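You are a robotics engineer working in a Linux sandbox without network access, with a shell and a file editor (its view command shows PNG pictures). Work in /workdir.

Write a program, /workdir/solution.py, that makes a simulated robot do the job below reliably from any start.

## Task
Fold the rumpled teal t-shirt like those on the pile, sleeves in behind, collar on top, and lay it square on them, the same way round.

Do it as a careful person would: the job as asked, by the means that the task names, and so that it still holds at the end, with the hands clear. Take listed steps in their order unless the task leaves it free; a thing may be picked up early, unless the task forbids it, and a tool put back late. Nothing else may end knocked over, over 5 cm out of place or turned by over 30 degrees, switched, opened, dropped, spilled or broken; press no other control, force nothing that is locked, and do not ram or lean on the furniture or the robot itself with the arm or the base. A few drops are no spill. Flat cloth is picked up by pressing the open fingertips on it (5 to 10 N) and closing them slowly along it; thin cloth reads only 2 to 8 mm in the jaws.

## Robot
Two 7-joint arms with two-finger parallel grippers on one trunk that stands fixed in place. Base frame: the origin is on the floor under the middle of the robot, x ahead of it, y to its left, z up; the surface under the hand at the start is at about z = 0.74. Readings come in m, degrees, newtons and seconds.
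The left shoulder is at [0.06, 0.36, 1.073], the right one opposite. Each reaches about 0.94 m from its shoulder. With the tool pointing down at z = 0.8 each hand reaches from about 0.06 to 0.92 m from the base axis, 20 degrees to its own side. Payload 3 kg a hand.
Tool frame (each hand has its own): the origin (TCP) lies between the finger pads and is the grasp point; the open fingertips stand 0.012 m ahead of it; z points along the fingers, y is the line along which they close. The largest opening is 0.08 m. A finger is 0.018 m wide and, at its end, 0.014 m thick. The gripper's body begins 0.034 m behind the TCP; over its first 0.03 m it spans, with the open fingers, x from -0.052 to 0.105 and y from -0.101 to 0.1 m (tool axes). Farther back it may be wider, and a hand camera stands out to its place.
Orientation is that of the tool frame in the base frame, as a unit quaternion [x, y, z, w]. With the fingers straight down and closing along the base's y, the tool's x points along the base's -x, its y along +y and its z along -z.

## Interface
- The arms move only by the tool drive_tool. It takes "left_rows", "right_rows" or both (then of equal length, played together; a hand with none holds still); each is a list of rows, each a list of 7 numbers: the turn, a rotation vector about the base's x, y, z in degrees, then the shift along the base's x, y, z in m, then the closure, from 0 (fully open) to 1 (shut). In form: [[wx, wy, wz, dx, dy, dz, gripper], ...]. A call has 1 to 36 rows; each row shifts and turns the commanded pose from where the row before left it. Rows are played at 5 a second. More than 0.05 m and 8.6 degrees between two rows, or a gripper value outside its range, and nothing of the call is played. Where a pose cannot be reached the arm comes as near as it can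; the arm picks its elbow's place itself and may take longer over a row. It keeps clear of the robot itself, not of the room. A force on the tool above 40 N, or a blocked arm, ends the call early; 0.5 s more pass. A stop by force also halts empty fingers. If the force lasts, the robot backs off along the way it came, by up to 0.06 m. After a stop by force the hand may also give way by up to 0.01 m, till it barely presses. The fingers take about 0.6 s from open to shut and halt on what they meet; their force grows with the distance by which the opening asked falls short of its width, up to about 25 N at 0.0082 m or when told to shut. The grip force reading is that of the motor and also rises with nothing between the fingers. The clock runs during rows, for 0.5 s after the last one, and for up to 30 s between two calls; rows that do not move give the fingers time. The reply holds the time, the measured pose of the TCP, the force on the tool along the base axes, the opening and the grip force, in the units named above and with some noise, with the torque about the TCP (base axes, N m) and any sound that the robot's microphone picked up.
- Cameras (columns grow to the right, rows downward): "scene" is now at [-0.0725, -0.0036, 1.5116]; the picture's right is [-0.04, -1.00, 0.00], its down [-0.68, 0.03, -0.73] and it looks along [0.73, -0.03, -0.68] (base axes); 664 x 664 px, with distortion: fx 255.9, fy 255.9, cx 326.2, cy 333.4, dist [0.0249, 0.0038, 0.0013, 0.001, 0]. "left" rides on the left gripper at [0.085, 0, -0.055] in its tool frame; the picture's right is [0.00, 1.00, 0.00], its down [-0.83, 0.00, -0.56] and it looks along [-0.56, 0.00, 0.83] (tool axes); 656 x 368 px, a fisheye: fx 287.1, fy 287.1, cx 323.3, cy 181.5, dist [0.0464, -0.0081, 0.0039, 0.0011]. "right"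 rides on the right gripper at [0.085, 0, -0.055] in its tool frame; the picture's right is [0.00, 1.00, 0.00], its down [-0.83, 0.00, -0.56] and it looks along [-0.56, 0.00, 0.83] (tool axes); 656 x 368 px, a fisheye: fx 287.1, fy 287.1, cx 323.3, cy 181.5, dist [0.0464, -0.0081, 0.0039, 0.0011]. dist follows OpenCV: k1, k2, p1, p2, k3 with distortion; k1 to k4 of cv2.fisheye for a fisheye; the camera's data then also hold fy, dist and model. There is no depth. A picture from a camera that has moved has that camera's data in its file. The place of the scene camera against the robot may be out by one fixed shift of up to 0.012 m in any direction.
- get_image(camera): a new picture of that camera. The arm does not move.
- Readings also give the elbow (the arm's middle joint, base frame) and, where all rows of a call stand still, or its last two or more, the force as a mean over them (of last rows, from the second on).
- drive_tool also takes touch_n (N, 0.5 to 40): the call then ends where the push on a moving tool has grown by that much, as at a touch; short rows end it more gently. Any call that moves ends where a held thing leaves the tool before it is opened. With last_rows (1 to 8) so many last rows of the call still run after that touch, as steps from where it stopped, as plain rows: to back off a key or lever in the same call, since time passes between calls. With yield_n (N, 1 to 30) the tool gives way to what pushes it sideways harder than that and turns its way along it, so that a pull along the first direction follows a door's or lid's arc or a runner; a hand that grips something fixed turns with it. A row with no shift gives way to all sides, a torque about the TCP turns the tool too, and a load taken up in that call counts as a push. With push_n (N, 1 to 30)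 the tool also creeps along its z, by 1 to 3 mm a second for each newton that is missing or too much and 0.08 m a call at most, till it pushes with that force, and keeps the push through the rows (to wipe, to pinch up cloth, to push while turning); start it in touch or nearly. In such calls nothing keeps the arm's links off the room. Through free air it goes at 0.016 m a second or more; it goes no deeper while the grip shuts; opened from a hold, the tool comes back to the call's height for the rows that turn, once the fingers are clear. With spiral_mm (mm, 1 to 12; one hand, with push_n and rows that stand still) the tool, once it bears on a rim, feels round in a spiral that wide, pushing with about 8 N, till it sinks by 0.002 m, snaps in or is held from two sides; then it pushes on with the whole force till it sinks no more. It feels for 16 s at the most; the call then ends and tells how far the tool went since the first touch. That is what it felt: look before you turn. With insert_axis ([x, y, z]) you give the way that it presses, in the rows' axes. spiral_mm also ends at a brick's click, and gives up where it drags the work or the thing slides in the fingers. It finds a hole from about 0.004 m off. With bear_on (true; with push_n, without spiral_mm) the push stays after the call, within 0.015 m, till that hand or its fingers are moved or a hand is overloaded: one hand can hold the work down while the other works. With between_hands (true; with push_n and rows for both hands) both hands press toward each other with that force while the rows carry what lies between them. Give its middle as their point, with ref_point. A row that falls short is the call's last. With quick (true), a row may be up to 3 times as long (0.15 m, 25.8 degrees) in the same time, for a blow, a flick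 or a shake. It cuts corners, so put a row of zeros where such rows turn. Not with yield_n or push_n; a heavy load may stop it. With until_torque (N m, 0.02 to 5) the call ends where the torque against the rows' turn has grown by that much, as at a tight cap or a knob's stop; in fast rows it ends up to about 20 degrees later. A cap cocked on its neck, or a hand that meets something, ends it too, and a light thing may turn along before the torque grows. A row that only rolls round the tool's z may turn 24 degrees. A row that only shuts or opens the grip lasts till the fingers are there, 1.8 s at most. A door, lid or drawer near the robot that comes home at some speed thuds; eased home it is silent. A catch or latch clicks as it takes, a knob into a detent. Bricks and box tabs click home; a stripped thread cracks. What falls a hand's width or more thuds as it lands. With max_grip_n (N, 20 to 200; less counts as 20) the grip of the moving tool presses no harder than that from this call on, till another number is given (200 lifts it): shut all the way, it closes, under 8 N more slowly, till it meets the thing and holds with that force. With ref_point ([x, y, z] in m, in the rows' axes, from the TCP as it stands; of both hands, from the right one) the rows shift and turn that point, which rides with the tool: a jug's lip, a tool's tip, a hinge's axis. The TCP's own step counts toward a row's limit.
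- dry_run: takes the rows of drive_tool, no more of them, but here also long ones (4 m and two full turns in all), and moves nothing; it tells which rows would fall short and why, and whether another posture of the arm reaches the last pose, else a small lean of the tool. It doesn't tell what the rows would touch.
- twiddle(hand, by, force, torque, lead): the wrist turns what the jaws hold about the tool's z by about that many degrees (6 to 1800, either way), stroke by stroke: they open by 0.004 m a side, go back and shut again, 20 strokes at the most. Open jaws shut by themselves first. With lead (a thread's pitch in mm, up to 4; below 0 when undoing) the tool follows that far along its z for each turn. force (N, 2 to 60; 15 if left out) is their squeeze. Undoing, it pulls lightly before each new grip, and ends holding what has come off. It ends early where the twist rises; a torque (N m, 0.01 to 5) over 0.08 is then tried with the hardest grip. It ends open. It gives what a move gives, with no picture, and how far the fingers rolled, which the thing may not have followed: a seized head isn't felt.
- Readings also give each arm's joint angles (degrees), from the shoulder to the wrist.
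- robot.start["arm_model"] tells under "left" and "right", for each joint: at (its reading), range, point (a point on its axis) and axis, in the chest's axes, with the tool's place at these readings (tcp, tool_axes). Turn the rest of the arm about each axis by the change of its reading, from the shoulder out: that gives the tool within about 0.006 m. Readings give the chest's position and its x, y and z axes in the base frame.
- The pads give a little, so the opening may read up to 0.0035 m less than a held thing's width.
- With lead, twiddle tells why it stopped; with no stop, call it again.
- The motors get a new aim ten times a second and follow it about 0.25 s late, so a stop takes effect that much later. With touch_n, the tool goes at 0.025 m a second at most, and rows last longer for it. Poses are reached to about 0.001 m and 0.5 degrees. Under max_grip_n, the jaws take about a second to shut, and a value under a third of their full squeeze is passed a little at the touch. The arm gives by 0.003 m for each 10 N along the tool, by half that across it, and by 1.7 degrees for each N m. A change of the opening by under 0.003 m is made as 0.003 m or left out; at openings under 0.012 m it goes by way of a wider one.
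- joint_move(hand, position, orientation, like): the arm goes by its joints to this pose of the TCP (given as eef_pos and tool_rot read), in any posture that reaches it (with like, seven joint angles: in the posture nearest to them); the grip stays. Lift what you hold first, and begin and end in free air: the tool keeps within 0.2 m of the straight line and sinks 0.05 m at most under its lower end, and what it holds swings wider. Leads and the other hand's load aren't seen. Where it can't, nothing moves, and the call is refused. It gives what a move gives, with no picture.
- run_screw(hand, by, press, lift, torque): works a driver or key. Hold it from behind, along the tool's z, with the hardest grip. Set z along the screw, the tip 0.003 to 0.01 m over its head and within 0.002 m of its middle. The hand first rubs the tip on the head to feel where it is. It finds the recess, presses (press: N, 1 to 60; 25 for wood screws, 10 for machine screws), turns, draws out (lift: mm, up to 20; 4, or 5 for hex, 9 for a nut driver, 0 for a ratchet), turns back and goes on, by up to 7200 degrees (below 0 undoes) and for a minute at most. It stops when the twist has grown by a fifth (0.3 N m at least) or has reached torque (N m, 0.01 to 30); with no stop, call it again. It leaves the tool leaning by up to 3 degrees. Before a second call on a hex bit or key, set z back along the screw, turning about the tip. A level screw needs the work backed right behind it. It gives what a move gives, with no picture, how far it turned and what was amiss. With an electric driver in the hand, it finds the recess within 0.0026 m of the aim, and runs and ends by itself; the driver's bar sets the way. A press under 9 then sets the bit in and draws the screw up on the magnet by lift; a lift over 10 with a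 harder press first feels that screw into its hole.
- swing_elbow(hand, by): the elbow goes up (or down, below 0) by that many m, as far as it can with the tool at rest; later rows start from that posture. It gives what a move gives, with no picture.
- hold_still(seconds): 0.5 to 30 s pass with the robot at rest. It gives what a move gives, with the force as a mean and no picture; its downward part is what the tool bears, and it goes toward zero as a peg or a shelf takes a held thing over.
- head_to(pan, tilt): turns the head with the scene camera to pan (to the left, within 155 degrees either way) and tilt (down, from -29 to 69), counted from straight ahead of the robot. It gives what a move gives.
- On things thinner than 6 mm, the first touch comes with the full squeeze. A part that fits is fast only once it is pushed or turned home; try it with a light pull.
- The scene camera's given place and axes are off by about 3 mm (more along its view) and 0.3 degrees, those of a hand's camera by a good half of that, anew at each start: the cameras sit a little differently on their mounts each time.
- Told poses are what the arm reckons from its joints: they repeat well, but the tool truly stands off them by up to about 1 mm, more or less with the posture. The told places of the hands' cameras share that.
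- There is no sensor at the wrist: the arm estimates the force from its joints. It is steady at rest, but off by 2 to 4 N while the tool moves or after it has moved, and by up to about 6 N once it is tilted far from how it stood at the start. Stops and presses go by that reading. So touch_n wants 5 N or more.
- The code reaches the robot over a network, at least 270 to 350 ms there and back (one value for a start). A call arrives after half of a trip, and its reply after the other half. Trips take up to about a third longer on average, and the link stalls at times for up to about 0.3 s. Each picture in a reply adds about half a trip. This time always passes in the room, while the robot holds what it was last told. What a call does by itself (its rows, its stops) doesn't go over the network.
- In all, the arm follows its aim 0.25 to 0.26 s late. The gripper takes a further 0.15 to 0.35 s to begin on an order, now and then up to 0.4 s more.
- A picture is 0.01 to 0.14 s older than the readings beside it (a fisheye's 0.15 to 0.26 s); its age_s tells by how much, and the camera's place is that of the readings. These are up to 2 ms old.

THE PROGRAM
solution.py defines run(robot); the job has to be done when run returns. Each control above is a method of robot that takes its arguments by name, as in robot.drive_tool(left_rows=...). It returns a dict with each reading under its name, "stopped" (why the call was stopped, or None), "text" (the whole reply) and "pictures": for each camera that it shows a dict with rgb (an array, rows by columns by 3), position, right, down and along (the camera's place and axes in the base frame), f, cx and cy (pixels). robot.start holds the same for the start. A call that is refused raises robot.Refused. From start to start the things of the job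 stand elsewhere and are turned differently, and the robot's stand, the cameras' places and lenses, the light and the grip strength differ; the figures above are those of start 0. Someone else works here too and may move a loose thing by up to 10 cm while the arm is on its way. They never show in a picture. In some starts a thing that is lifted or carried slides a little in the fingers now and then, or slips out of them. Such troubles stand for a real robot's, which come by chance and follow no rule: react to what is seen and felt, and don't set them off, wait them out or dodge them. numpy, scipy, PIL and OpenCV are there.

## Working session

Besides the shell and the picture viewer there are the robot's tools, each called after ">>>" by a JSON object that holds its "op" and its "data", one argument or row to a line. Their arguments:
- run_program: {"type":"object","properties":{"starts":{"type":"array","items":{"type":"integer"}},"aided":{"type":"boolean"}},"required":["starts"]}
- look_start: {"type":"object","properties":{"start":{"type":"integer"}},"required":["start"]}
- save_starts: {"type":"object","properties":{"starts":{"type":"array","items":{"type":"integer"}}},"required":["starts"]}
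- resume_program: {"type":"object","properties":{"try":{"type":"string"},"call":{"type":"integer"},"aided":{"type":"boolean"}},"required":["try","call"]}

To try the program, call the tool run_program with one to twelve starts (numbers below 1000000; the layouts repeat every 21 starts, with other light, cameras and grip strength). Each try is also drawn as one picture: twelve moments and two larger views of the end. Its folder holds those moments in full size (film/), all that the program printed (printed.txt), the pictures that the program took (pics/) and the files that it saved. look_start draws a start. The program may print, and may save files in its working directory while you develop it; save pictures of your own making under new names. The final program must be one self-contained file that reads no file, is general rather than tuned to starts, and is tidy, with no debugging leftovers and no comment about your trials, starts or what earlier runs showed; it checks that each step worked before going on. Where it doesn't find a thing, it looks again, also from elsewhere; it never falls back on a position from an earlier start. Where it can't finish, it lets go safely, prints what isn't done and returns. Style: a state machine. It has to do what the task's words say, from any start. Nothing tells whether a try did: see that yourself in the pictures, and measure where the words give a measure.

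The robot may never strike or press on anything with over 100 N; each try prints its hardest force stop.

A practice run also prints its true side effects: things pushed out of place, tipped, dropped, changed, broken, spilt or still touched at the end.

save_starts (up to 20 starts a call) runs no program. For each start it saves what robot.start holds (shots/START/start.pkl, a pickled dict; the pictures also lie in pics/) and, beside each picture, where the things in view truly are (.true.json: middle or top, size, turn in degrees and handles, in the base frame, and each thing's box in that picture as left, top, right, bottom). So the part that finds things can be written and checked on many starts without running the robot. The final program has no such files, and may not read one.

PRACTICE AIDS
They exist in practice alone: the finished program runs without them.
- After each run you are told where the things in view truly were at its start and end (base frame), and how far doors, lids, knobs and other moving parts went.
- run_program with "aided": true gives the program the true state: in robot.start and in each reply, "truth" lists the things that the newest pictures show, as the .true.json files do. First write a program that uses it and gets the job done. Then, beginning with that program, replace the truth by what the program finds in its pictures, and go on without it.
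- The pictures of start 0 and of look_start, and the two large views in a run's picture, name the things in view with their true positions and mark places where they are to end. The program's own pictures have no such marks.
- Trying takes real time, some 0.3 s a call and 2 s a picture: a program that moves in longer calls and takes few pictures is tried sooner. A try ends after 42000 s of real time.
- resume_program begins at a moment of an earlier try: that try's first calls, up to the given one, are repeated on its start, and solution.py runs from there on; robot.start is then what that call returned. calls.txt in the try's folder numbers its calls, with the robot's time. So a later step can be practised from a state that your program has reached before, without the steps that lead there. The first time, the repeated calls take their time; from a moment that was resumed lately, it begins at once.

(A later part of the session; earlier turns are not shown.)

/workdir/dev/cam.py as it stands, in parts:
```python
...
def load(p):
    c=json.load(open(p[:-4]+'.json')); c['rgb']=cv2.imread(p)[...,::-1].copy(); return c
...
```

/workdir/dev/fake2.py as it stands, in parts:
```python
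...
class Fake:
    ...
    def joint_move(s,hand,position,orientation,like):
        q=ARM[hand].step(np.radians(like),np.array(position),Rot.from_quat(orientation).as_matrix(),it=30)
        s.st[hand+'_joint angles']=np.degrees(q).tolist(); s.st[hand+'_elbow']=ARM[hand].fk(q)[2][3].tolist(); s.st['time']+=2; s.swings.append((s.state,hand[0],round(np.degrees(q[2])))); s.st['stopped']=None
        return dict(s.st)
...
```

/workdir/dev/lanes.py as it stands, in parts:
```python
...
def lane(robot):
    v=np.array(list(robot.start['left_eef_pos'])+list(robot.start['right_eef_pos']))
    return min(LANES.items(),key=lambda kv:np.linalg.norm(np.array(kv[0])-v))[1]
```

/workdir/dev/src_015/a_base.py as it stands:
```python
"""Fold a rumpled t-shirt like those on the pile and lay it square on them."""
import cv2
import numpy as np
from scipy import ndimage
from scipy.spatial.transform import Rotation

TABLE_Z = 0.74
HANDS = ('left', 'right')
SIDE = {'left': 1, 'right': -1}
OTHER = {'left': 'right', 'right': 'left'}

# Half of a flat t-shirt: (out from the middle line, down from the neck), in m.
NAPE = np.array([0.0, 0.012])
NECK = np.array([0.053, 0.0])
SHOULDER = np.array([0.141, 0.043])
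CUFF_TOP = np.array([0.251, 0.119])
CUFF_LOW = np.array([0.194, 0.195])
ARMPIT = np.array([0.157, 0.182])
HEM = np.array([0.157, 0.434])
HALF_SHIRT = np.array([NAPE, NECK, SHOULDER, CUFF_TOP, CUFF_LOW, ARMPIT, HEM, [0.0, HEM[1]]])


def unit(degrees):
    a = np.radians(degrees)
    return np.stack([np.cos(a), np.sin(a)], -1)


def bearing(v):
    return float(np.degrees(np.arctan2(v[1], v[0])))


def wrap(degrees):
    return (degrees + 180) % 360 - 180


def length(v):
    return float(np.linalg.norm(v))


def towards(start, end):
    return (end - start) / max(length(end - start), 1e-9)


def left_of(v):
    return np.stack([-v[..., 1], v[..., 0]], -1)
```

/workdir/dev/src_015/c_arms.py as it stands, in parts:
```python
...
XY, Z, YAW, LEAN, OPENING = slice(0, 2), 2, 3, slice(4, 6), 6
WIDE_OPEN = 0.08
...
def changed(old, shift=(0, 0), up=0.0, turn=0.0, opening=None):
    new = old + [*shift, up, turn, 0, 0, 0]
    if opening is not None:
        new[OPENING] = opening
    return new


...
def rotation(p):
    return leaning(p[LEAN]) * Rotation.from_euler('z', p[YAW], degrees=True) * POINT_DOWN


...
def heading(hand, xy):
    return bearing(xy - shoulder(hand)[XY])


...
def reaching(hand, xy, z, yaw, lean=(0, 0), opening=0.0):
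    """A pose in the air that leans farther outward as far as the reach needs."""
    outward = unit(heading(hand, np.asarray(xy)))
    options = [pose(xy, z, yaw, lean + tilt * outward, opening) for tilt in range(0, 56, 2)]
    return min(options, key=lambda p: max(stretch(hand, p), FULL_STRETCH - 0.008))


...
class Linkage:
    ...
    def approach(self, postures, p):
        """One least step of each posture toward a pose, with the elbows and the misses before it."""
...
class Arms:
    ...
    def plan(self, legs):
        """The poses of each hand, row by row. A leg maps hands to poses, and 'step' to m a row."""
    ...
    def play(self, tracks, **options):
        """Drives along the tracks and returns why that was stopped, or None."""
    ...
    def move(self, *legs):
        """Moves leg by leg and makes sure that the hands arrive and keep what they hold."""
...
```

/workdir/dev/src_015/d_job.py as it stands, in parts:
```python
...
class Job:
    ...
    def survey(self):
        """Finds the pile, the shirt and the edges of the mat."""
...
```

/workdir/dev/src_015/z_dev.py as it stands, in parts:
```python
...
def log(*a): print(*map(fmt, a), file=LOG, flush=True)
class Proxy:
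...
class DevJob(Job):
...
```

```bash
cd /workdir/runs; ls 016_start9 016_start9/film 016_start11; cat 016_start9/calls.txt | sed -n 14,22p | cut -c1-400; python3 -c "
import json
t=json.load(open('/workdir/shots/9/'+[f for f in __import__('os').listdir('/workdir/shots/9') if 'true' in f and 'scene' in f][0])) if False else None
import glob
for f in glob.glob('/workdir/shots/9/**/*.true.json',recursive=True):
    d=json.load(open(f)); d=d['things'] if isinstance(d,dict) else d
    print(f,[(o['name'],o.get('centre'),o.get('size')) for o in d])
"
```

```text
016_start11:
calls.txt
film
film.png
log.txt
p002__left.json
p002__left.png
p005__left.json
p005__left.png
p010_inline_scene.json
p010_inline_scene.png
p015_inline_scene.json
p015_inline_scene.png
p019_side_scene.json
p019_side_scene.png
p023_fetched_left.json
p023_fetched_left.png
p024_fetched_left.json
p024_fetched_left.png
p027_back_scene.json
p027_back_scene.png
p032_returned_left.json
p032_returned_left.png
p033_returned_left.json
p033_returned_left.png
pics
printed.txt
solution.py

016_start9:
calls.txt
film
film.png
log.txt
p002__left.json
p002__left.png
p005__left.json
p005__left.png
p010_inline_scene.json
p010_inline_scene.png
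p015_inline_scene.json
p015_inline_scene.png
pics
printed.txt
solution.py

016_start9/film:
00_0s.png
01_7s.png
02_12s.png
03_12s.png
04_17s.png
05_18s.png
06_24s.png
07_29s.png
08_35s.png
09_35s.png
10_42s.png
11_42s.png
14 28.6 s drive_tool
15 29.0 s get_image
16 32.4 s drive_tool
17 35.0 s joint_move
18 38.9 s drive_tool
19 41.9 s drive_tool
/workdir/shots/9/pics/000_scene.true.json [('teal school t-shirt', [0.655, 0.017, 0.766], None), ('folded school t-shirt', [0.751, 0.437, 0.771], [0.189, 0.229, 0.021]), ('suede brush', [0.533, -0.425, 0.76], [0.136, 0.042, 0.04]), ('folded school t-shirt', [0.749, 0.44, 0.75], [0.189, 0.229, 0.021]), ('dubbin pot', [0.483, -0.52, 0.762], [0.05, 0.048, 0.044]), ('bootlace box', [0.583, -0.52, 0.755], [0.07, 0.04, 0.03])]
/workdir/shots/9/pics/000_right.true.json [('teal school t-shirt', [0.655, 0.017, 0.766], None), ('folded school t-shirt', [0.751, 0.437, 0.771], [0.189, 0.229, 0.021]), ('suede brush', [0.533, -0.425, 0.76], [0.136, 0.042, 0.04]), ('folded school t-shirt', [0.749, 0.44, 0.75], [0.189, 0.229, 0.021]), ('dubbin pot', [0.483, -0.52, 0.762], [0.05, 0.048, 0.044]), ('bootlace box', [0.583, -0.52, 0.755], [0.07, 0.04, 0.03])]
/workdir/shots/9/pics/000_left.true.json [('teal school t-shirt', [0.655, 0.017, 0.766], None), ('folded school t-shirt', [0.751, 0.437, 0.771], [0.189, 0.229, 0.021]), ('suede brush', [0.533, -0.425, 0.76], [0.136, 0.042, 0.04]), ('folded school t-shirt', [0.749, 0.44, 0.75], [0.189, 0.229, 0.021]), ('dubbin pot', [0.483, -0.52, 0.762], [0.05, 0.048, 0.044]), ('bootlace box', [0.583, -0.52, 0.755], [0.07, 0.04, 0.03])]
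```

View /workdir/runs/016_start9/film.png

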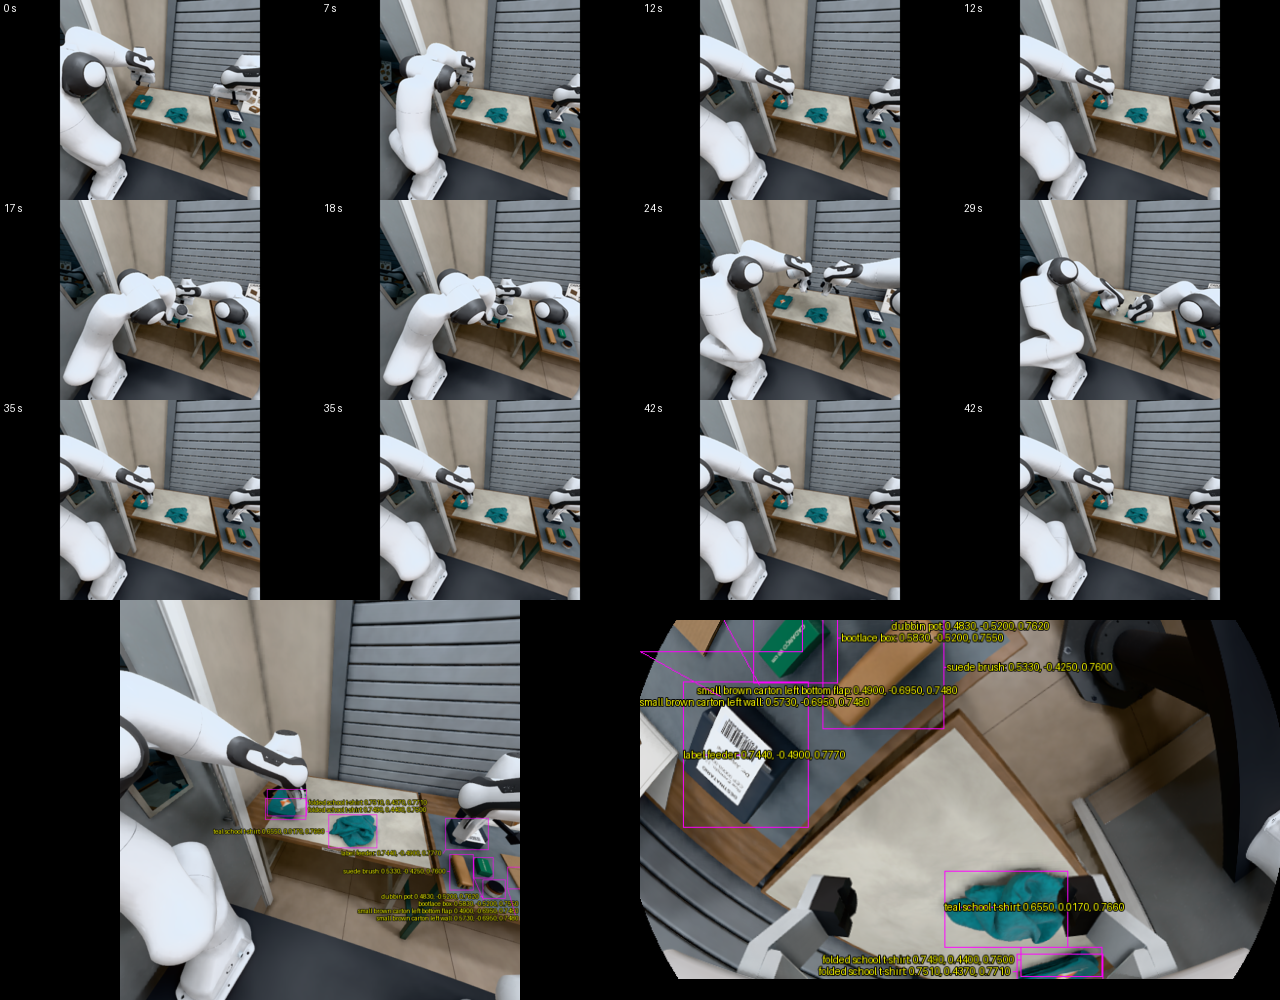

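```bash
cd /workdir/dev; for k in 1 4 8 9 10 11; do ls ../runs/015_start$k | grep -E "png" | grep -E "spread|oneside|loose|hang" | tr '\n' ' '; echo; done; python3 top.py 015 4 330 '1:spread|oneside' '4:spread|oneside' '9:0[23].*spread|oneside' '11:spread|oneside' '8:spread|oneside' '10:0[23].*spread|oneside'
```

```text
p006_loose_left.png p030_spread_left.png p038_hang_scene.png p040_hang_scene.png p043_oneside_left.png 
p006_loose_left.png p030_spread_left.png p038_hang_scene.png p040_hang_scene.png p043_oneside_left.png p052_hang_scene.png p054_hang_scene.png p057_loose_left.png p083_spread_left.png 
p007_loose_left.png p033_spread_left.png p042_hang_scene.png p044_hang_scene.png p047_oneside_left.png p057_hang_scene.png p059_hang_scene.png p062_loose_left.png 
p007_loose_left.png p026_spread_left.png p034_hang_scene.png p036_hang_scene.png p039_oneside_left.png p084_spread_left.png 
p007_loose_left.png p033_spread_left.png p042_hang_scene.png p044_hang_scene.png p047_oneside_left.png p066_spread_left.png 
p007_loose_left.png p033_spread_left.png p042_hang_scene.png p044_hang_scene.png p047_oneside_left.png p077_loose_left.png 
13
```

View /workdir/dev/o.png

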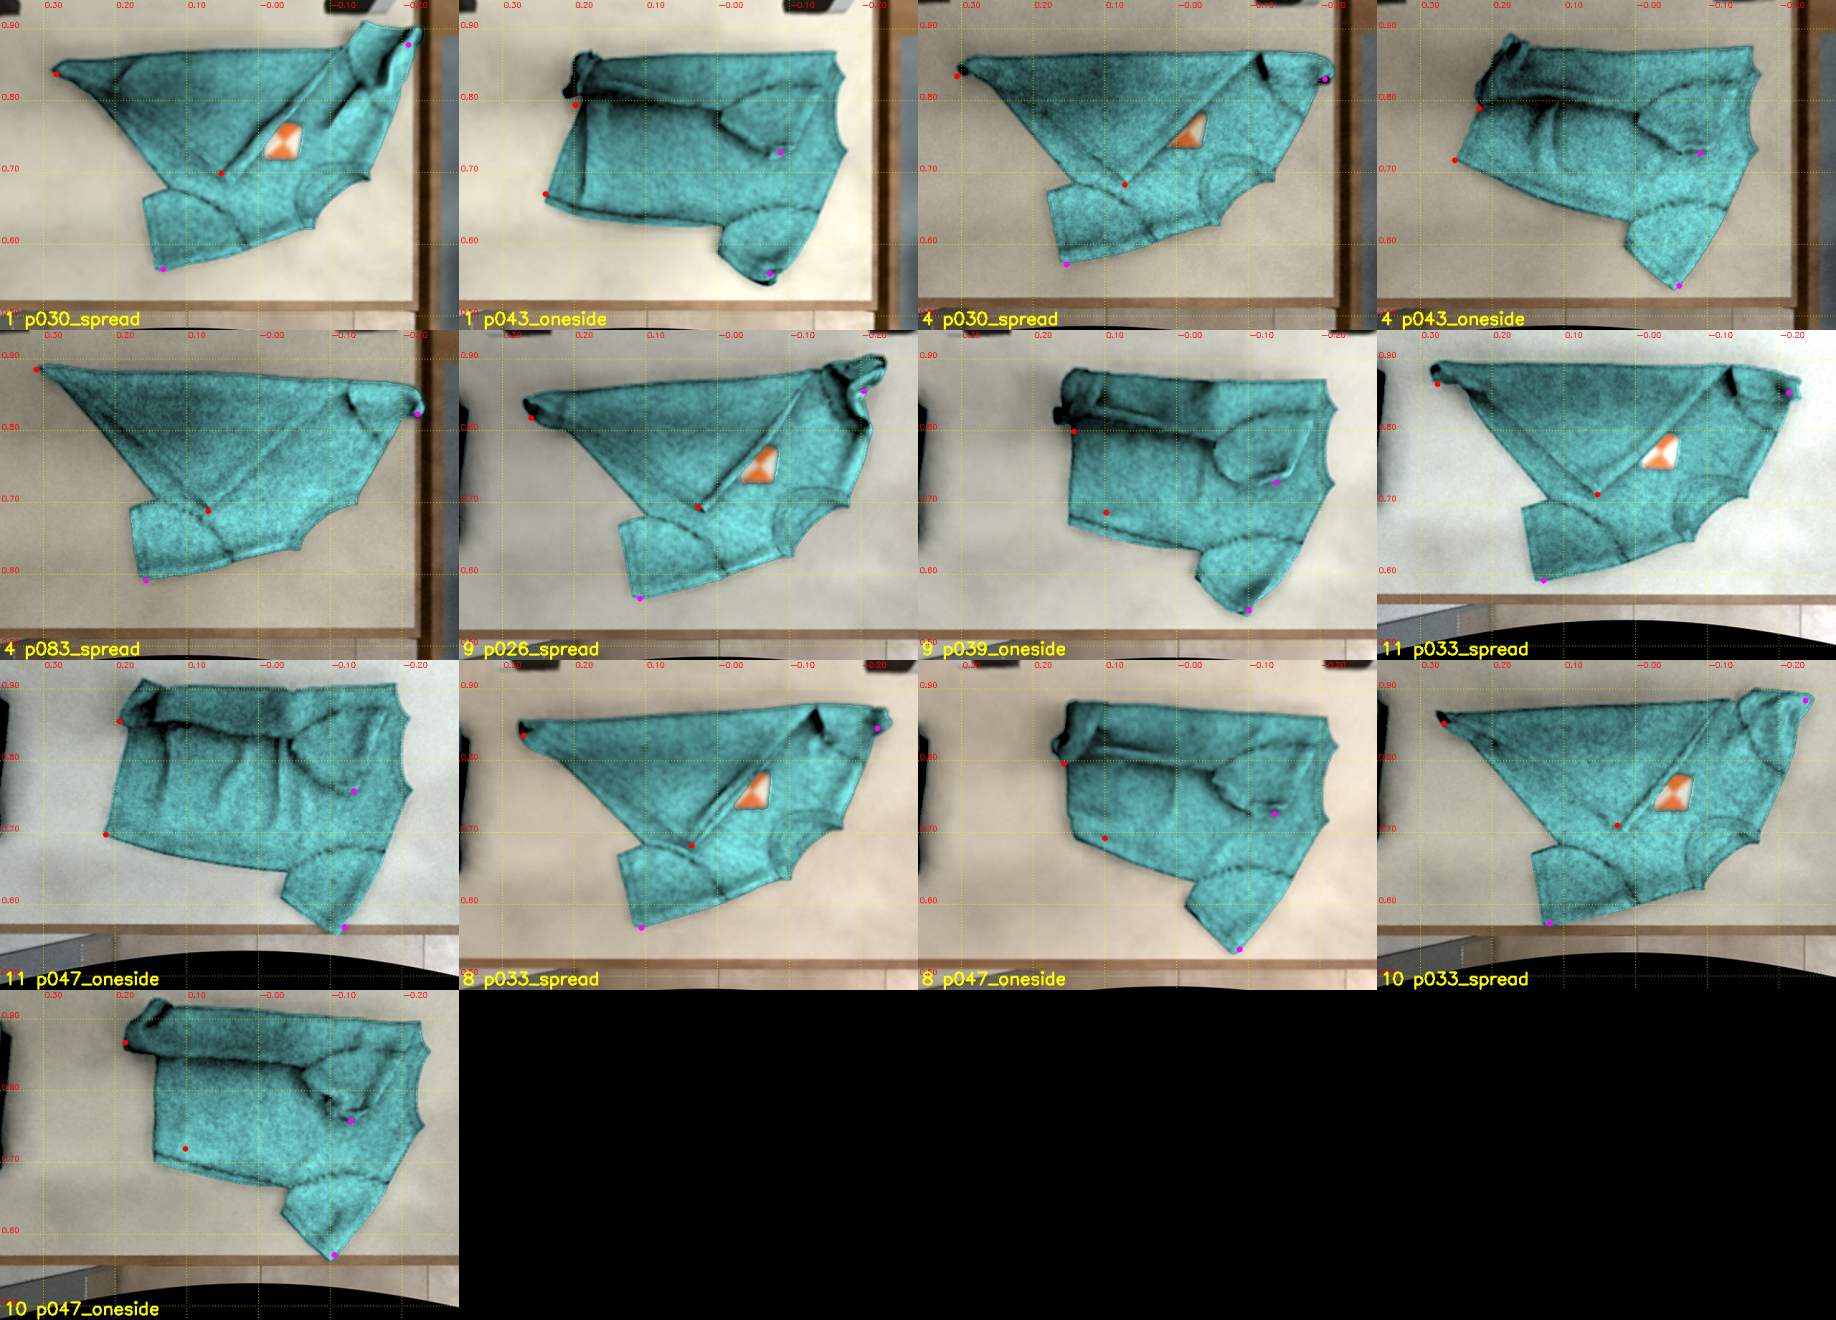

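```bash
cd /workdir/dev; grep -vE "^   c[0-9]+ t" ../runs/015_start7/log.txt | cut -c1-230 | head -60; python3 top.py 015 4 330 '7:trail|spread|loose|oneside'
```

```text
lane 7 {'TIME_LIMIT': 235, 'SLACK_SPAN': 0.24, 'HEM_DIP': 0.02, 'HALF_ARCH': 0.13, 'HALF_SWEEP': 0.03, 'PACKET_OPENING': 0.07, 'PACKET_LEAN': 25}
state survey
   c2 pic p002_survey_left (0.24)
   c5 pic p005_survey_left (0.24)
pile [0.797,0.438] 2.129 [0.174,0.187] 0.2288 print [0.779,0.44] 0.7721 mat [0.572,-0.322]
state inspect
   c7 pic p007_loose_left (0.24)
state choose
stage loose area 0.03447 print False
sides ()
state take_tip
state trail
   c15 pic p015_trail_left (0.31)
length 0.3789
state trail
   c24 pic p024_trail_right (0.48)
length 0.4462
state spread
span 0.4462 0.5034
state inspect
   c34 pic p034_spread_left (0.57)
state choose
stage spread area 0.08139 print True
sides ()
state take_tip
state trail
   c43 pic p043_trail_right (0.32)
length 0.4483
state spread
span 0.4483 0.4926
state inspect
   c53 pic p053_spread_left (0.6)
state choose
stage spread area 0.08787 print True
sides (([0.621,-0.12] [0.898,-0.25]))
state take_side
state take_tip
state trail
   c60 pic p060_trail_right (0.37)
length 0.4389
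state spread
span 0.4389 0.4668
state inspect
   c71 pic p071_spread_left (0.6)
state choose
stage spread area 0.08766 print True
sides (([0.606,-0.085] [0.872,-0.232]))
CAP
8
```

View /workdir/dev/o.png

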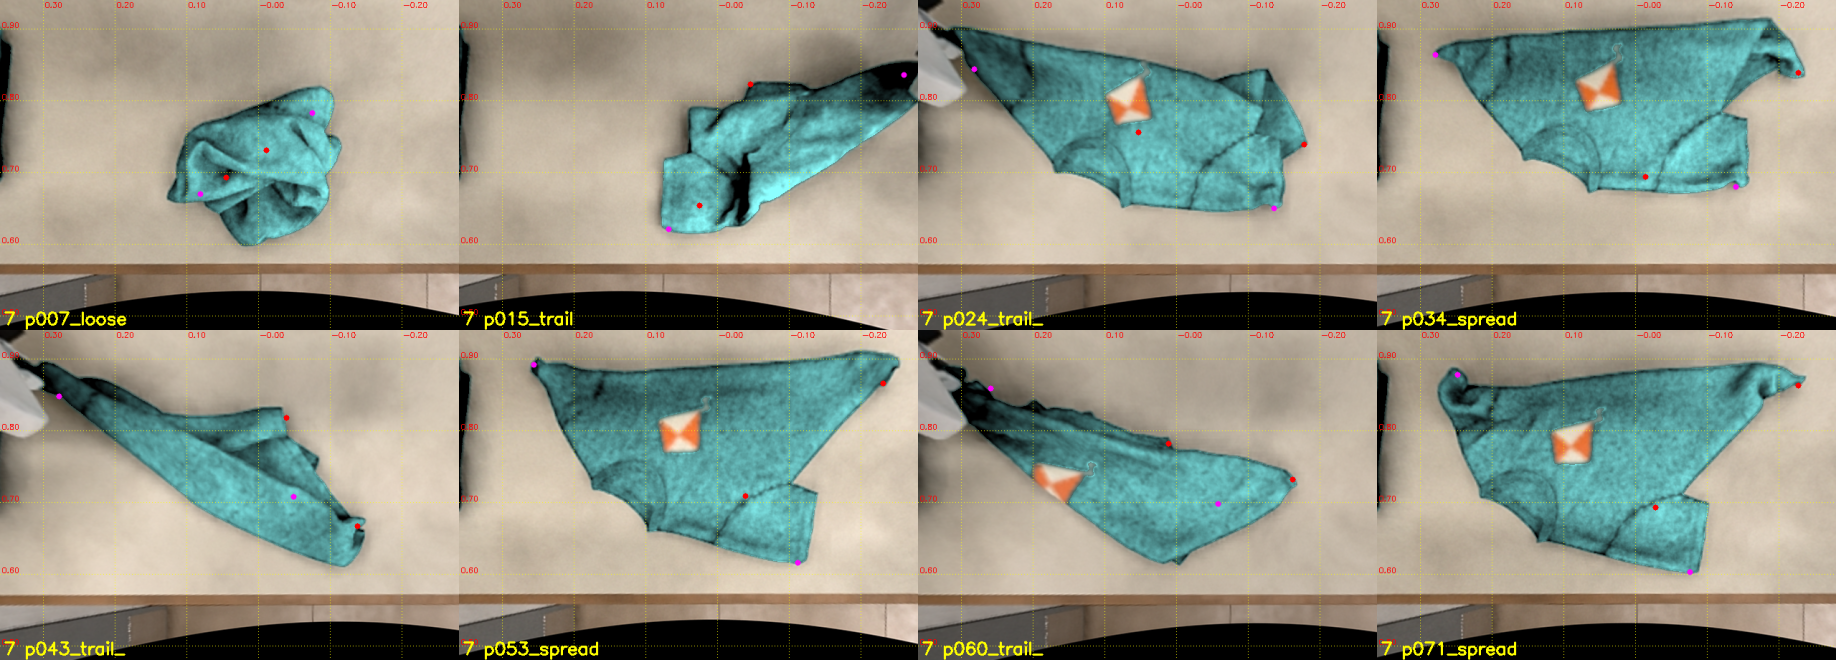

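```bash
cd /workdir/dev; cat > e9.py <<'E'

def tuck(arms, inward):
    hand = 'left'; aim = arms.aim[hand]
    q = np.array([arms.reading['left_joint angles']], float)
    q[0, [0, 2, 4]] = inward * np.array([0.65, -1, 0.6]) - [heading(hand, aim[XY]), 0, 0]
    q = np.radians(q)
    for _ in range(8): q = arms.links[hand].approach(q, aim)[0]
    arms.reading = arms.robot.joint_move(hand=hand, position=aim[:3].tolist(), orientation=rotation(aim).as_quat().tolist(), like=np.degrees(q[0]).tolist())
def run(robot):
    k = lane(robot); job = DevJob(Proxy(robot)); job.survey(); arms, pile = job.arms, job.pile
    for inward, lean, dx in ((65, 10, 0.025), (35, 10, 0.025), (65, 0, 0.025), (65, 10, 0.0)):
        log('config', inward, lean, dx)
        def at(gap, z): return reaching('left', pile.centre + [dx, pile.width / 2 + gap], z, -90, (0, lean), WIDE_OPEN)
        try:
            arms.move({'left': at(-0.12, 0.88)}); tuck(arms, inward)
            log('side', at(0.022, 0.759))
            arms.move({'left': at(0.022, 0.84), 'step': 0.03}); arms.move({'left': at(0.022, 0.759), 'step': 0.02})
            log('joints', arms.reading['left_joint angles'], np.array(arms.reading['left_elbow']))
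            why = arms.play(arms.plan([{'left': at(0.062, 0.759), 'step': 0.005}]), touch_n=8)
            log('margin', arms.reading['left_eef_pos'][1] - at(0.022, 0.759)[1], why and why[:60])
            arms.move({'left': at(0.022, 0.759)}, {'left': at(0.022, 0.84)})
        except Exception as e:
            log('FAIL', repr(e)[:100]); arms.play(arms.plan([{'left': changed(arms.aim['left'], (0, -0.005), 0.05)}]))
E
cat src/a_base.py src/b_vision.py src/c_arms.py src/d_job.py src/z_dev.py lanes.py vary.py e9.py > ../solution.py
```

```text
(no output)
```

>>> {"op": "run_program", "data": {
  "starts": [9,7,6,1],
  "aided": true
}}

```text
start 9: the program ran to its end; ended at 55 s after 29 calls; force stops 0; side effects: none; picture: runs/017_start9/film.png
truly, at the start (base frame, m): teal school t-shirt middle [0.655, 0.017, 0.766], its own corners (two of the hem, then the upper outer ends) [[0.673, 0.013, 0.741], [0.631, 0.065, 0.741], [0.604, 0.097, 0.745], [0.731, -0.046, 0.741]], the middle of its top edge [0.637, 0.131, 0.741], 24% lying open; folded school t-shirt middle [0.751, 0.437, 0.771], turned -89.0 degrees; suede brush middle [0.533, -0.425, 0.76], turned 0.0 degrees; folded school t-shirt middle [0.749, 0.44, 0.75], turned -91.0 degrees; dubbin pot middle [0.483, -0.52, 0.762], turned -80.0 degrees; bootlace box middle [0.583, -0.52, 0.755], turned -5.0 degrees
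truly, at the end (base frame, m): teal school t-shirt middle [0.655, 0.017, 0.766], its own corners (two of the hem, then the upper outer ends) [[0.673, 0.013, 0.741], [0.631, 0.065, 0.741], [0.604, 0.097, 0.745], [0.731, -0.046, 0.741]], the middle of its top edge [0.637, 0.131, 0.741], 24% lying open; folded school t-shirt middle [0.751, 0.437, 0.771], turned -89.0 degrees; folded school t-shirt middle [0.749, 0.44, 0.75], turned -91.0 degrees; suede brush middle [0.533, -0.425, 0.76], turned 0.0 degrees; dubbin pot middle [0.483, -0.52, 0.762], turned -80.0 degrees; bootlace box middle [0.583, -0.52, 0.755], turned -5.0 degrees; label feeder middle [0.744, -0.49, 0.777], turned -90.0 degrees; small brown carton left bottom flap middle [0.49, -0.695, 0.748], turned to 0.0 degrees (shut 90.0, open 0.0); small brown carton left wall middle [0.573, -0.695, 0.748], turned to 2.0 degrees (shut 90.0, open 0.0)
truly, parts that move: small brown carton left bottom flap turns from 90 (shut) to 0 (open) degrees: 0 at the start, 0 to 0 on the way, 0 at the end; small brown carton left wall turns from 90 (shut) to 0 (open) degrees: 2 at the start, 2 to 2 on the way, 2 at the end

start 7: the program ran to its end; ended at 54 s after 28 calls; force stops 0; side effects: none; picture: runs/017_start7/film.png
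truly, at the start (base frame, m): teal school t-shirt middle [0.712, -0.005, 0.766], its own corners (two of the hem, then the upper outer ends) [[0.73, -0.011, 0.741], [0.693, 0.045, 0.741], [0.669, 0.08, 0.745], [0.782, -0.075, 0.741]], the middle of its top edge [0.705, 0.11, 0.741], 24% lying open; suede brush middle [0.583, -0.425, 0.76], turned 0.0 degrees; folded school t-shirt middle [0.801, 0.437, 0.771], turned -89.0 degrees; dubbin pot middle [0.533, -0.52, 0.762], turned -80.0 degrees; bootlace box middle [0.633, -0.52, 0.755], turned -5.0 degrees; folded school t-shirt middle [0.799, 0.44, 0.75], turned -91.0 degrees; label feeder middle [0.794, -0.49, 0.777], turned -90.0 degrees
truly, at the end (base frame, m): teal school t-shirt middle [0.712, -0.005, 0.766], its own corners (two of the hem, then the upper outer ends) [[0.73, -0.011, 0.741], [0.693, 0.045, 0.741], [0.669, 0.08, 0.745], [0.782, -0.075, 0.741]], the middle of its top edge [0.705, 0.11, 0.741], 24% lying open; folded school t-shirt middle [0.801, 0.436, 0.771], turned -89.0 degrees; folded school t-shirt middle [0.799, 0.44, 0.75], turned -91.0 degrees; suede brush middle [0.583, -0.425, 0.76], turned 0.0 degrees; dubbin pot middle [0.533, -0.52, 0.762], turned -80.0 degrees; bootlace box middle [0.633, -0.52, 0.755], turned -5.0 degrees; label feeder middle [0.794, -0.49, 0.777], turned -90.0 degrees; small brown carton left bottom flap middle [0.54, -0.695, 0.748], turned to 0.0 degrees (shut 90.0, open 0.0)
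truly, parts that move: small brown carton left bottom flap turns from 90 (shut) to 0 (open) degrees: 0 at the start, 0 to 0 on the way, 0 at the end

start 6: the program ran to its end; ended at 53 s after 28 calls; force stops 0; side effects: none; picture: runs/017_start6/film.png
truly, at the start (base frame, m): teal school t-shirt middle [0.727, 0.164, 0.766], its own corners (two of the hem, then the upper outer ends) [[0.744, 0.157, 0.741], [0.714, 0.216, 0.741], [0.695, 0.254, 0.745], [0.788, 0.087, 0.741]], the middle of its top edge [0.734, 0.279, 0.741], 24% lying open; suede brush middle [0.583, -0.325, 0.76], turned 0.0 degrees; label feeder middle [0.794, -0.39, 0.777], turned -90.0 degrees; bootlace box middle [0.633, -0.42, 0.755], turned -5.0 degrees; folded school t-shirt middle [0.801, 0.537, 0.771], turned -89.0 degrees; dubbin pot middle [0.533, -0.42, 0.762], turned -80.0 degrees
truly, at the end (base frame, m): teal school t-shirt middle [0.727, 0.164, 0.766], its own corners (two of the hem, then the upper outer ends) [[0.744, 0.157, 0.741], [0.714, 0.216, 0.741], [0.695, 0.254, 0.745], [0.788, 0.087, 0.741]], the middle of its top edge [0.734, 0.279, 0.741], 24% lying open; folded school t-shirt middle [0.801, 0.537, 0.771], turned -89.0 degrees; folded school t-shirt middle [0.799, 0.54, 0.75], turned -91.0 degrees; dubbin pot middle [0.533, -0.42, 0.762], turned -80.0 degrees; suede brush middle [0.583, -0.325, 0.76], turned 0.0 degrees; bootlace box middle [0.633, -0.42, 0.755], turned -5.0 degrees; small brown carton left bottom flap middle [0.541, -0.595, 0.748], turned to 0.0 degrees (shut 90.0, open 0.0); small brown carton left wall middle [0.623, -0.595, 0.748], turned to 2.0 degrees (shut 90.0, open 0.0); label feeder middle [0.794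, -0.39, 0.777], turned -90.0 degrees; small brown carton front bottom flap middle [0.537, -0.63, 0.742], turned to 0.0 degrees (shut 90.0, open 0.0); small brown carton middle [0.623, -0.63, 0.742], turned -90.0 degrees; small brown carton left top flap middle [0.705, -0.595, 0.748], turned to 0.0 degrees (shut 90.0, open 0.0); small brown carton front top flap middle [0.709, -0.63, 0.742], turned to 0.0 degrees (shut 90.0, open 0.0)
truly, parts that move: small brown carton left bottom flap turns from 90 (shut) to 0 (open) degrees: 0 at the start, 0 to 0 on the way, 0 at the end; small brown carton left wall turns from 90 (shut) to 0 (open) degrees: 2 at the start, 2 to 2 on the way, 2 at the end; small brown carton front bottom flap turns from 90 (shut) to 0 (open) degrees: 0 at the start, 0 to 0 on the way, 0 at the end; small brown carton left top flap turns from 90 (shut) to 0 (open) degrees: 0 at the start, 0 to 0 on the way, 0 at the end; small brown carton front top flap turns from 90 (shut) to 0 (open) degrees: 0 at the start, 0 to 0 on the way, 0 at the end

start 1: the program ran to its end; ended at 59 s after 28 calls; force stops 0; side effects: none; picture: runs/017_start1/film.png
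truly, at the start (base frame, m): teal school t-shirt middle [0.69, 0.098, 0.766], its own corners (two of the hem, then the upper outer ends) [[0.703, 0.085, 0.741], [0.696, 0.151, 0.741], [0.691, 0.193, 0.745], [0.72, 0.004, 0.741]], the middle of its top edge [0.737, 0.203, 0.741], 24% lying open; suede brush middle [0.533, -0.325, 0.76], turned 0.0 degrees; dubbin pot middle [0.483, -0.42, 0.762], turned -80.0 degrees; bootlace box middle [0.583, -0.42, 0.755], turned -5.0 degrees; label feeder middle [0.744, -0.39, 0.777], turned -90.0 degrees
truly, at the end (base frame, m): teal school t-shirt middle [0.69, 0.098, 0.766], its own corners (two of the hem, then the upper outer ends) [[0.703, 0.085, 0.741], [0.696, 0.151, 0.741], [0.691, 0.193, 0.745], [0.72, 0.004, 0.741]], the middle of its top edge [0.737, 0.203, 0.741], 24% lying open; folded school t-shirt middle [0.751, 0.537, 0.771], turned -89.0 degrees; folded school t-shirt middle [0.749, 0.54, 0.75], turned -91.0 degrees; suede brush middle [0.533, -0.325, 0.76], turned 0.0 degrees; dubbin pot middle [0.483, -0.42, 0.762], turned -80.0 degrees; bootlace box middle [0.583, -0.42, 0.755], turned -5.0 degrees; label feeder middle [0.744, -0.39, 0.777], turned -90.0 degrees; small brown carton left bottom flap middle [0.49, -0.595, 0.748], turned to 0.0 degrees (shut 90.0, open 0.0); small brown carton left wall middle [0.573, -0.595, 0.748], turned to 2.0 degrees (shut 90.0, open 0.0); small brown carton front bottom flap middle [0.486, -0.63, 0.742], turned to 0.0 degrees (shut 90.0, open 0.0); small brown carton left top flap middle [0.655, -0.595, 0.748], turned to 0.0 degrees (shut 90.0, open 0.0); small brown carton middle [0.573, -0.63, 0.742], turned -90.0 degrees; small brown carton front top flap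 middle [0.659, -0.63, 0.742], turned to 0.0 degrees (shut 90.0, open 0.0)
truly, parts that move: small brown carton left bottom flap turns from 90 (shut) to 0 (open) degrees: 0 at the start, 0 to 0 on the way, 0 at the end; small brown carton left wall turns from 90 (shut) to 0 (open) degrees: 2 at the start, 2 to 2 on the way, 2 at the end; small brown carton front bottom flap turns from 90 (shut) to 0 (open) degrees: 0 at the start, 0 to 0 on the way, 0 at the end; small brown carton left top flap turns from 90 (shut) to 0 (open) degrees: 0 at the start, 0 to 0 on the way, 0 at the end; small brown carton front top flap turns from 90 (shut) to 0 (open) degrees: 0 at the start, 0 to 0 on the way, 0 at the end
```

```bash
cd /workdir/runs; for k in 9 7 6 1; do echo "== $k"; sed -n '/^config/,$p' 017_start$k/log.txt | sed 's/ r\[.*q3/ q3/' | cut -c1-150; done
```

```text
== 9
config 65 10 0.025
   c6 t=11.6 r=45 l[0.772,0.408,0.88] F[0,0,-1] w80.1 q3 -12 -5 ey 0.34   
   c7 t=13.7 r=52 l[0.773,0.408,0.88] F[0,1,0] w80.1 q3 -46 -5 ey 0.25 joint  
side [0.773,0.55,0.759,-90.0,0.0,10.0,0.08]
   c8 t=15.5 r=59 l[0.774,0.55,0.839] F[0,0,1] w80.1 q3 -43 -5 ey 0.32   
   c9 t=17.4 r=64 l[0.773,0.55,0.759] F[-1,0,-1] w80.1 q3 -40 -5 ey 0.33   
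joints (15.1 67.3 -39.7 75.3 36 48.8 -118.1) [0.379,0.328,1.136]
   c10 t=19.8 r=72 l[0.773,0.591,0.759] F[0,-1,-1] w80.1 q3 -39 -5 ey 0.35   
margin 0.0406 None
   c11 t=21.3 r=78 l[0.773,0.55,0.84] F[0,-1,-1] w80.1 q3 -43 -5 ey 0.32   
config 35 10 0.025
   c12 t=22.9 r=84 l[0.773,0.408,0.88] F[-1,0,-1] w80.1 q3 -46 -6 ey 0.25   
   c13 t=24.4 r=88 l[0.773,0.408,0.88] F[0,0,-1] w80.1 q3 -34 -5 ey 0.29 joint  
side [0.773,0.55,0.759,-90.0,0.0,10.0,0.08]
   c14 t=26.2 r=94 l[0.773,0.549,0.841] F[0,0,0] w80.1 q3 -32 -5 ey 0.35   
   c15 t=28.2 r=100 l[0.773,0.55,0.758] F[0,1,-1] w80.1 q3 -28 -5 ey 0.36   
joints (7.6 62.4 -28 76.4 20.6 45.1 -110.9) [0.376,0.357,1.155]
   c16 t=30.5 r=110 l[0.776,0.554,0.761] F[1,-2,-1] w80.1 q3 -33 -5 ey 0.35  stopped in row 4 (left hand): the arm was blocked (forearm on something o
margin 0.004001 stopped in row 4 (left hand): the arm was blocked (forearm o
   c17 t=32.0 r=116 l[0.773,0.55,0.84] F[0,0,1] w80.1 q3 -35 -5 ey 0.34   
config 65 0 0.025
   c18 t=33.7 r=122 l[0.773,0.408,0.88] F[0,0,-1] w80.1 q3 -31 -6 ey 0.30   
   c19 t=35.2 r=127 l[0.773,0.408,0.88] F[-1,-1,-1] w80.1 q3 -46 -5 ey 0.27 joint  
side [0.773,0.55,0.759,-90.0,0.0,0.0,0.08]
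   c20 t=37.0 r=133 l[0.773,0.55,0.84] F[0,0,-1] w80.1 q3 -42 -5 ey 0.34   
   c21 t=38.9 r=139 l[0.773,0.55,0.759] F[0,0,-1] w80.1 q3 -39 -5 ey 0.35   
joints (11.6 67.6 -39.1 71.9 44.7 55.5 -124.8) [0.381,0.347,1.134]
   c22 t=41.1 r=148 l[0.773,0.578,0.759] F[0,1,0] w80.1 q3 -39 -5 ey 0.36  stopped in row 8 (left hand): the arm was blocked (forearm on something out
margin 0.0284 stopped in row 8 (left hand): the arm was blocked (forearm o
   c23 t=42.8 r=154 l[0.773,0.55,0.84] F[0,0,-1] w80.1 q3 -42 -5 ey 0.34   
config 65 10 0
   c24 t=45.2 r=161 l[0.748,0.409,0.88] F[0,0,-1] w80.1 q3 -50 -5 ey 0.24   
   c25 t=47.1 r=167 l[0.748,0.408,0.879] F[-1,1,0] w80.1 q3 -52 -5 ey 0.23 joint  
side [0.748,0.55,0.759,-90.0,0.0,10.0,0.08]
   c26 t=49.0 r=172 l[0.748,0.55,0.84] F[-1,-2,0] w80.1 q3 -48 -5 ey 0.30   
   c27 t=50.9 r=178 l[0.748,0.55,0.759] F[0,0,0] w80.1 q3 -44 -5 ey 0.30   
joints (20.4 66 -43.8 83.3 41.8 46.6 -122.5) [0.373,0.304,1.147]
   c28 t=53.3 r=187 l[0.748,0.59,0.759] F[0,-1,0] w80.1 q3 -43 -5 ey 0.33   
margin 0.0402 None
   c29 t=54.8 r=191 l[0.748,0.549,0.84] F[-1,-1,-1] w80.1 q3 -49 -5 ey 0.30   
== 7
config 65 10 0.025
   c6 t=12.5 r=48 l[0.822,0.408,0.88] F[0,1,1] w80.1 q3 -9 -6 ey 0.35   
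   c7 t=14.8 r=57 l[0.822,0.408,0.88] F[0,0,0] w80.1 q3 -48 -6 ey 0.27 joint  
side [0.822,0.55,0.759,-90.0,1.94,10.485,0.08]
   c8 t=16.6 r=63 l[0.822,0.549,0.84] F[0,-1,-1] w80.1 q3 -46 -6 ey 0.35   
   c9 t=18.5 r=69 l[0.822,0.55,0.759] F[-2,2,-1] w80.1 q3 -42 -6 ey 0.36   
joints (10.6 76.6 -42.2 56.6 37.5 55.3 -113.4) [0.386,0.355,1.087]
   c10 t=20.9 r=78 l[0.822,0.59,0.759] F[1,1,1] w80.1 q3 -43 -6 ey 0.37   
margin 0.0396 None
   c11 t=22.3 r=83 l[0.821,0.55,0.84] F[1,0,1] w80.1 q3 -44 -6 ey 0.35   
config 35 10 0.025
   c12 t=24.0 r=88 l[0.822,0.408,0.88] F[0,1,0] w80.1 q3 -47 -6 ey 0.28   
   c13 t=25.5 r=94 l[0.822,0.409,0.88] F[0,1,0] w80.1 q3 -33 -6 ey 0.30 joint  
side [0.822,0.55,0.759,-90.0,1.94,10.485,0.08]
   c14 t=27.3 r=98 l[0.821,0.55,0.84] F[-1,2,1] w80.1 q3 -30 -6 ey 0.37   
   c15 t=29.8 r=107 l[0.817,0.538,0.79] F[4,3,-1] w80.1 q3 -31 -6 ey 0.36  stopped in row 5 (left hand): the arm was blocked; the commanded pose is no
FAIL Interrupted('stopped in row 5 (left hand): the arm was blocked; the commanded pose is now the measur
   c16 t=30.9 r=112 l[0.817,0.533,0.84] F[-2,2,-1] w80.1 q3 -31 -6 ey 0.36   
config 65 0 0.025
   c17 t=33.1 r=119 l[0.821,0.409,0.88] F[0,1,-1] w80.1 q3 -28 -6 ey 0.33   
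   c18 t=34.6 r=124 l[0.822,0.408,0.88] F[1,-1,3] w80.1 q3 -46 -6 ey 0.29 joint  
side [0.822,0.55,0.759,-90.0,3.881,0.97,0.08]
   c19 t=36.5 r=129 l[0.822,0.551,0.84] F[1,1,0] w80.1 q3 -44 -6 ey 0.37   
   c20 t=38.4 r=136 l[0.822,0.551,0.759] F[0,2,0] w80.1 q3 -40 -6 ey 0.37   
joints (7.5 75.4 -40 56.2 46.4 57.6 -120.9) [0.386,0.371,1.091]
   c21 t=39.6 r=141 l[0.821,0.555,0.759] F[1,0,1] w80.1 q3 -40 -6 ey 0.37  stopped in row 3 (left hand): the arm was blocked (forearm on something out
margin 0.005096 stopped in row 3 (left hand): the arm was blocked (forearm o
   c22 t=41.0 r=147 l[0.822,0.55,0.84] F[0,2,-1] w80.1 q3 -41 -6 ey 0.37   
config 65 10 0
   c23 t=42.8 r=152 l[0.797,0.408,0.88] F[2,0,1] w80.1 q3 -50 -6 ey 0.25   
   c24 t=44.6 r=159 l[0.796,0.408,0.88] F[1,0,0] w80.1 q3 -53 -6 ey 0.25 joint  
side [0.797,0.55,0.759,-90.0,0.0,10.0,0.08]
   c25 t=47.1 r=167 l[0.797,0.549,0.84] F[0,1,0] w80.1 q3 -49 -6 ey 0.32   
   c26 t=49.7 r=174 l[0.797,0.55,0.759] F[0,1,-1] w80.1 q3 -46 -6 ey 0.33   
joints (15.7 74.4 -46.1 65.6 43 54.9 -118.1) [0.384,0.331,1.103]
   c27 t=52.1 r=183 l[0.797,0.59,0.759] F[1,1,-2] w80.1 q3 -45 -6 ey 0.36   
margin 0.0394 None
   c28 t=53.5 r=187 l[0.797,0.55,0.839] F[0,-2,-1] w80.1 q3 -49 -6 ey 0.32   
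== 6
config 65 10 0.025
   c5 t=10.1 r=39 l[0.82,0.505,0.882] F[-1,1,2] w80.2 q3 10 -5 ey 0.42   
   c6 t=12.7 r=46 l[0.819,0.505,0.88] F[-2,-1,2] w80.2 q3 -48 -5 ey 0.32 joint  
side [0.819,0.647,0.759,-90.0,9.353,13.538,0.08]
   c7 t=14.7 r=54 l[0.819,0.647,0.84] F[-2,0,2] w80.2 q3 -45 -5 ey 0.39   
   c8 t=16.5 r=60 l[0.819,0.647,0.762] F[-4,-1,8] w80.2 q3 -41 -5 ey 0.40   
joints (3.4 77.5 -41 56.6 39.4 45.3 -120.7) [0.385,0.395,1.081]
   c9 t=17.8 r=65 l[0.819,0.648,0.762] F[-1,0,2] w80.2 q3 -41 -5 ey 0.40  TOUCH 
margin 0.0007993 stopped in row 2 (left hand): the force on the tool changed 
   c10 t=19.2 r=71 l[0.818,0.647,0.839] F[-1,1,2] w80.2 q3 -42 -5 ey 0.40   
config 35 10 0.025
   c11 t=21.6 r=77 l[0.818,0.505,0.88] F[0,-1,1] w80.2 q3 -44 -5 ey 0.32   
   c12 t=23.8 r=83 l[0.819,0.506,0.88] F[0,0,1] w80.2 q3 -33 -5 ey 0.34 joint  
side [0.819,0.647,0.759,-90.0,9.353,13.538,0.08]
   c13 t=25.6 r=90 l[0.819,0.646,0.84] F[-1,-1,2] w80.2 q3 -30 -5 ey 0.41   
   c14 t=27.4 r=95 l[0.819,0.647,0.762] F[-4,-1,8] w79.8 q3 -29 -5 ey 0.41   
joints (-2.1 73.2 -29.4 58 24.6 41.8 -115.6) [0.382,0.413,1.095]
   c15 t=28.7 r=98 l[0.819,0.649,0.763] F[-3,3,4] w80.2 q3 -29 -5 ey 0.41  TOUCH 
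margin 0.001799 stopped in row 3 (left hand): the force on the tool changed 
   c16 t=30.1 r=102 l[0.819,0.646,0.839] F[-2,1,1] w80.2 q3 -30 -5 ey 0.41   
config 65 0 0.025
   c17 t=31.9 r=108 l[0.819,0.504,0.879] F[-1,-1,0] w80.2 q3 -26 -5 ey 0.37   
   c18 t=33.4 r=113 l[0.819,0.504,0.88] F[0,-1,-1] w80.2 q3 -47 -5 ey 0.34 joint  
side [0.819,0.647,0.759,-90.0,11.224,4.245,0.08]
   c19 t=35.2 r=118 l[0.819,0.646,0.84] F[-1,0,0] w80.2 q3 -45 -5 ey 0.40   
   c20 t=37.1 r=126 l[0.819,0.647,0.763] F[-2,-2,8] w79.8 q3 -40 -5 ey 0.41   
joints (0.3 77.7 -40.5 53.6 49.7 50.9 -128.1) [0.382,0.412,1.079]
   c21 t=38.4 r=130 l[0.818,0.648,0.763] F[-3,-1,4] w80.2 q3 -40 -5 ey 0.41  TOUCH 
margin 0.0005993 stopped in row 2 (left hand): the force on the tool changed 
   c22 t=39.8 r=135 l[0.819,0.645,0.839] F[0,-1,1] w80.2 q3 -41 -5 ey 0.40   
config 65 10 0
   c23 t=42.2 r=142 l[0.795,0.505,0.88] F[-1,1,1] w80.2 q3 -51 -5 ey 0.29   
   c24 t=43.4 r=147 l[0.794,0.506,0.88] F[-1,0,1] w80.2 q3 -53 -5 ey 0.29 joint  
side [0.794,0.647,0.759,-90.0,1.863,10.728,0.08]
   c25 t=46.0 r=153 l[0.795,0.646,0.84] F[-2,0,1] w80.2 q3 -49 -5 ey 0.39   
   c26 t=48.6 r=160 l[0.794,0.647,0.759] F[-1,0,2] w80.2 q3 -45 -5 ey 0.39   
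joints (4.4 77.8 -44.9 56.6 42.1 54.8 -122.4) [0.385,0.393,1.083]
   c27 t=51.0 r=168 l[0.794,0.687,0.759] F[0,-1,1] w80.2 q3 -46 -5 ey 0.41   
margin 0.0402 None
   c28 t=52.4 r=172 l[0.794,0.648,0.84] F[0,0,0] w80.2 q3 -50 -5 ey 0.38   
== 1
config 65 10 0.025
   c5 t=10.3 r=41 l[0.772,0.508,0.881] F[1,-2,1] w80.0 q3 9 -11 ey 0.43   
   c6 t=12.9 r=49 l[0.772,0.507,0.879] F[0,-2,-1] w80.0 q3 -45 -11 ey 0.30 joint  
side [0.772,0.65,0.759,-90.0,0.0,10.0,0.08]
   c7 t=15.5 r=59 l[0.772,0.649,0.84] F[2,-2,0] w80.0 q3 -42 -11 ey 0.38   
   c8 t=18.1 r=67 l[0.772,0.65,0.758] F[0,0,1] w80.0 q3 -39 -11 ey 0.39   
joints (3.5 72 -38.8 64.3 34.9 52 -122.4) [0.383,0.392,1.11]
   c9 t=20.6 r=76 l[0.772,0.689,0.759] F[0,-2,0] w80.0 q3 -38 -11 ey 0.42   
margin 0.03964 None
   c10 t=22.8 r=83 l[0.771,0.651,0.84] F[3,-1,0] w80.0 q3 -42 -11 ey 0.38   
config 35 10 0.025
   c11 t=25.2 r=90 l[0.772,0.508,0.88] F[0,1,-2] w80.0 q3 -46 -11 ey 0.30   
   c12 t=26.7 r=96 l[0.772,0.507,0.88] F[0,1,0] w80.0 q3 -33 -11 ey 0.33 joint  
side [0.772,0.65,0.759,-90.0,0.0,10.0,0.08]
   c13 t=28.6 r=100 l[0.772,0.649,0.839] F[1,-1,-1] w80.0 q3 -31 -11 ey 0.40   
   c14 t=30.5 r=105 l[0.772,0.65,0.759] F[2,-1,1] w80.0 q3 -28 -11 ey 0.41   
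joints (-2.8 67.8 -27.6 65.2 20.9 49 -116.9) [0.378,0.414,1.124]
   c15 t=33.0 r=113 l[0.772,0.69,0.759] F[1,-2,1] w80.0 q3 -27 -11 ey 0.44   
margin 0.04004 None
   c16 t=34.6 r=118 l[0.772,0.649,0.839] F[1,-2,0] w80.0 q3 -30 -11 ey 0.41   
config 65 0 0.025
   c17 t=37.0 r=125 l[0.772,0.509,0.88] F[0,-2,-1] w80.0 q3 -26 -11 ey 0.36   
   c18 t=39.4 r=134 l[0.772,0.507,0.88] F[1,-2,0] w80.0 q3 -45 -11 ey 0.32 joint  
side [0.772,0.65,0.759,-90.0,0.0,0.0,0.08]
   c19 t=41.3 r=139 l[0.772,0.65,0.84] F[1,-3,0] w80.0 q3 -42 -11 ey 0.41   
   c20 t=43.1 r=145 l[0.772,0.65,0.759] F[0,-2,2] w80.0 q3 -40 -11 ey 0.41   
joints (-0.3 74.1 -39.8 57.9 44.9 61.5 -128.6) [0.381,0.414,1.099]
   c21 t=45.6 r=154 l[0.772,0.69,0.759] F[1,-2,2] w80.0 q3 -39 -11 ey 0.43   
margin 0.04044 None
   c22 t=47.0 r=158 l[0.772,0.65,0.84] F[0,-2,-1] w80.0 q3 -42 -11 ey 0.40   
config 65 10 0
   c23 t=48.7 r=163 l[0.747,0.509,0.88] F[2,-1,1] w80.0 q3 -51 -11 ey 0.28   
   c24 t=50.0 r=168 l[0.747,0.508,0.88] F[2,-2,0] w80.0 q3 -52 -11 ey 0.27 joint  
side [0.747,0.65,0.759,-90.0,0.0,10.0,0.08]
   c25 t=51.8 r=173 l[0.747,0.649,0.84] F[2,-2,-1] w80.0 q3 -47 -11 ey 0.36   
   c26 t=53.7 r=178 l[0.747,0.65,0.759] F[0,0,-1] w80.0 q3 -43 -11 ey 0.37   
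joints (8.7 69.8 -43.2 73.7 41.4 49.5 -127.9) [0.382,0.368,1.126]
   c27 t=56.9 r=187 l[0.747,0.689,0.759] F[2,-2,0] w80.0 q3 -44 -11 ey 0.39   
margin 0.03944 None
   c28 t=58.4 r=193 l[0.747,0.65,0.84] F[0,-2,-1] w80.0 q3 -48 -11 ey 0.35   
```

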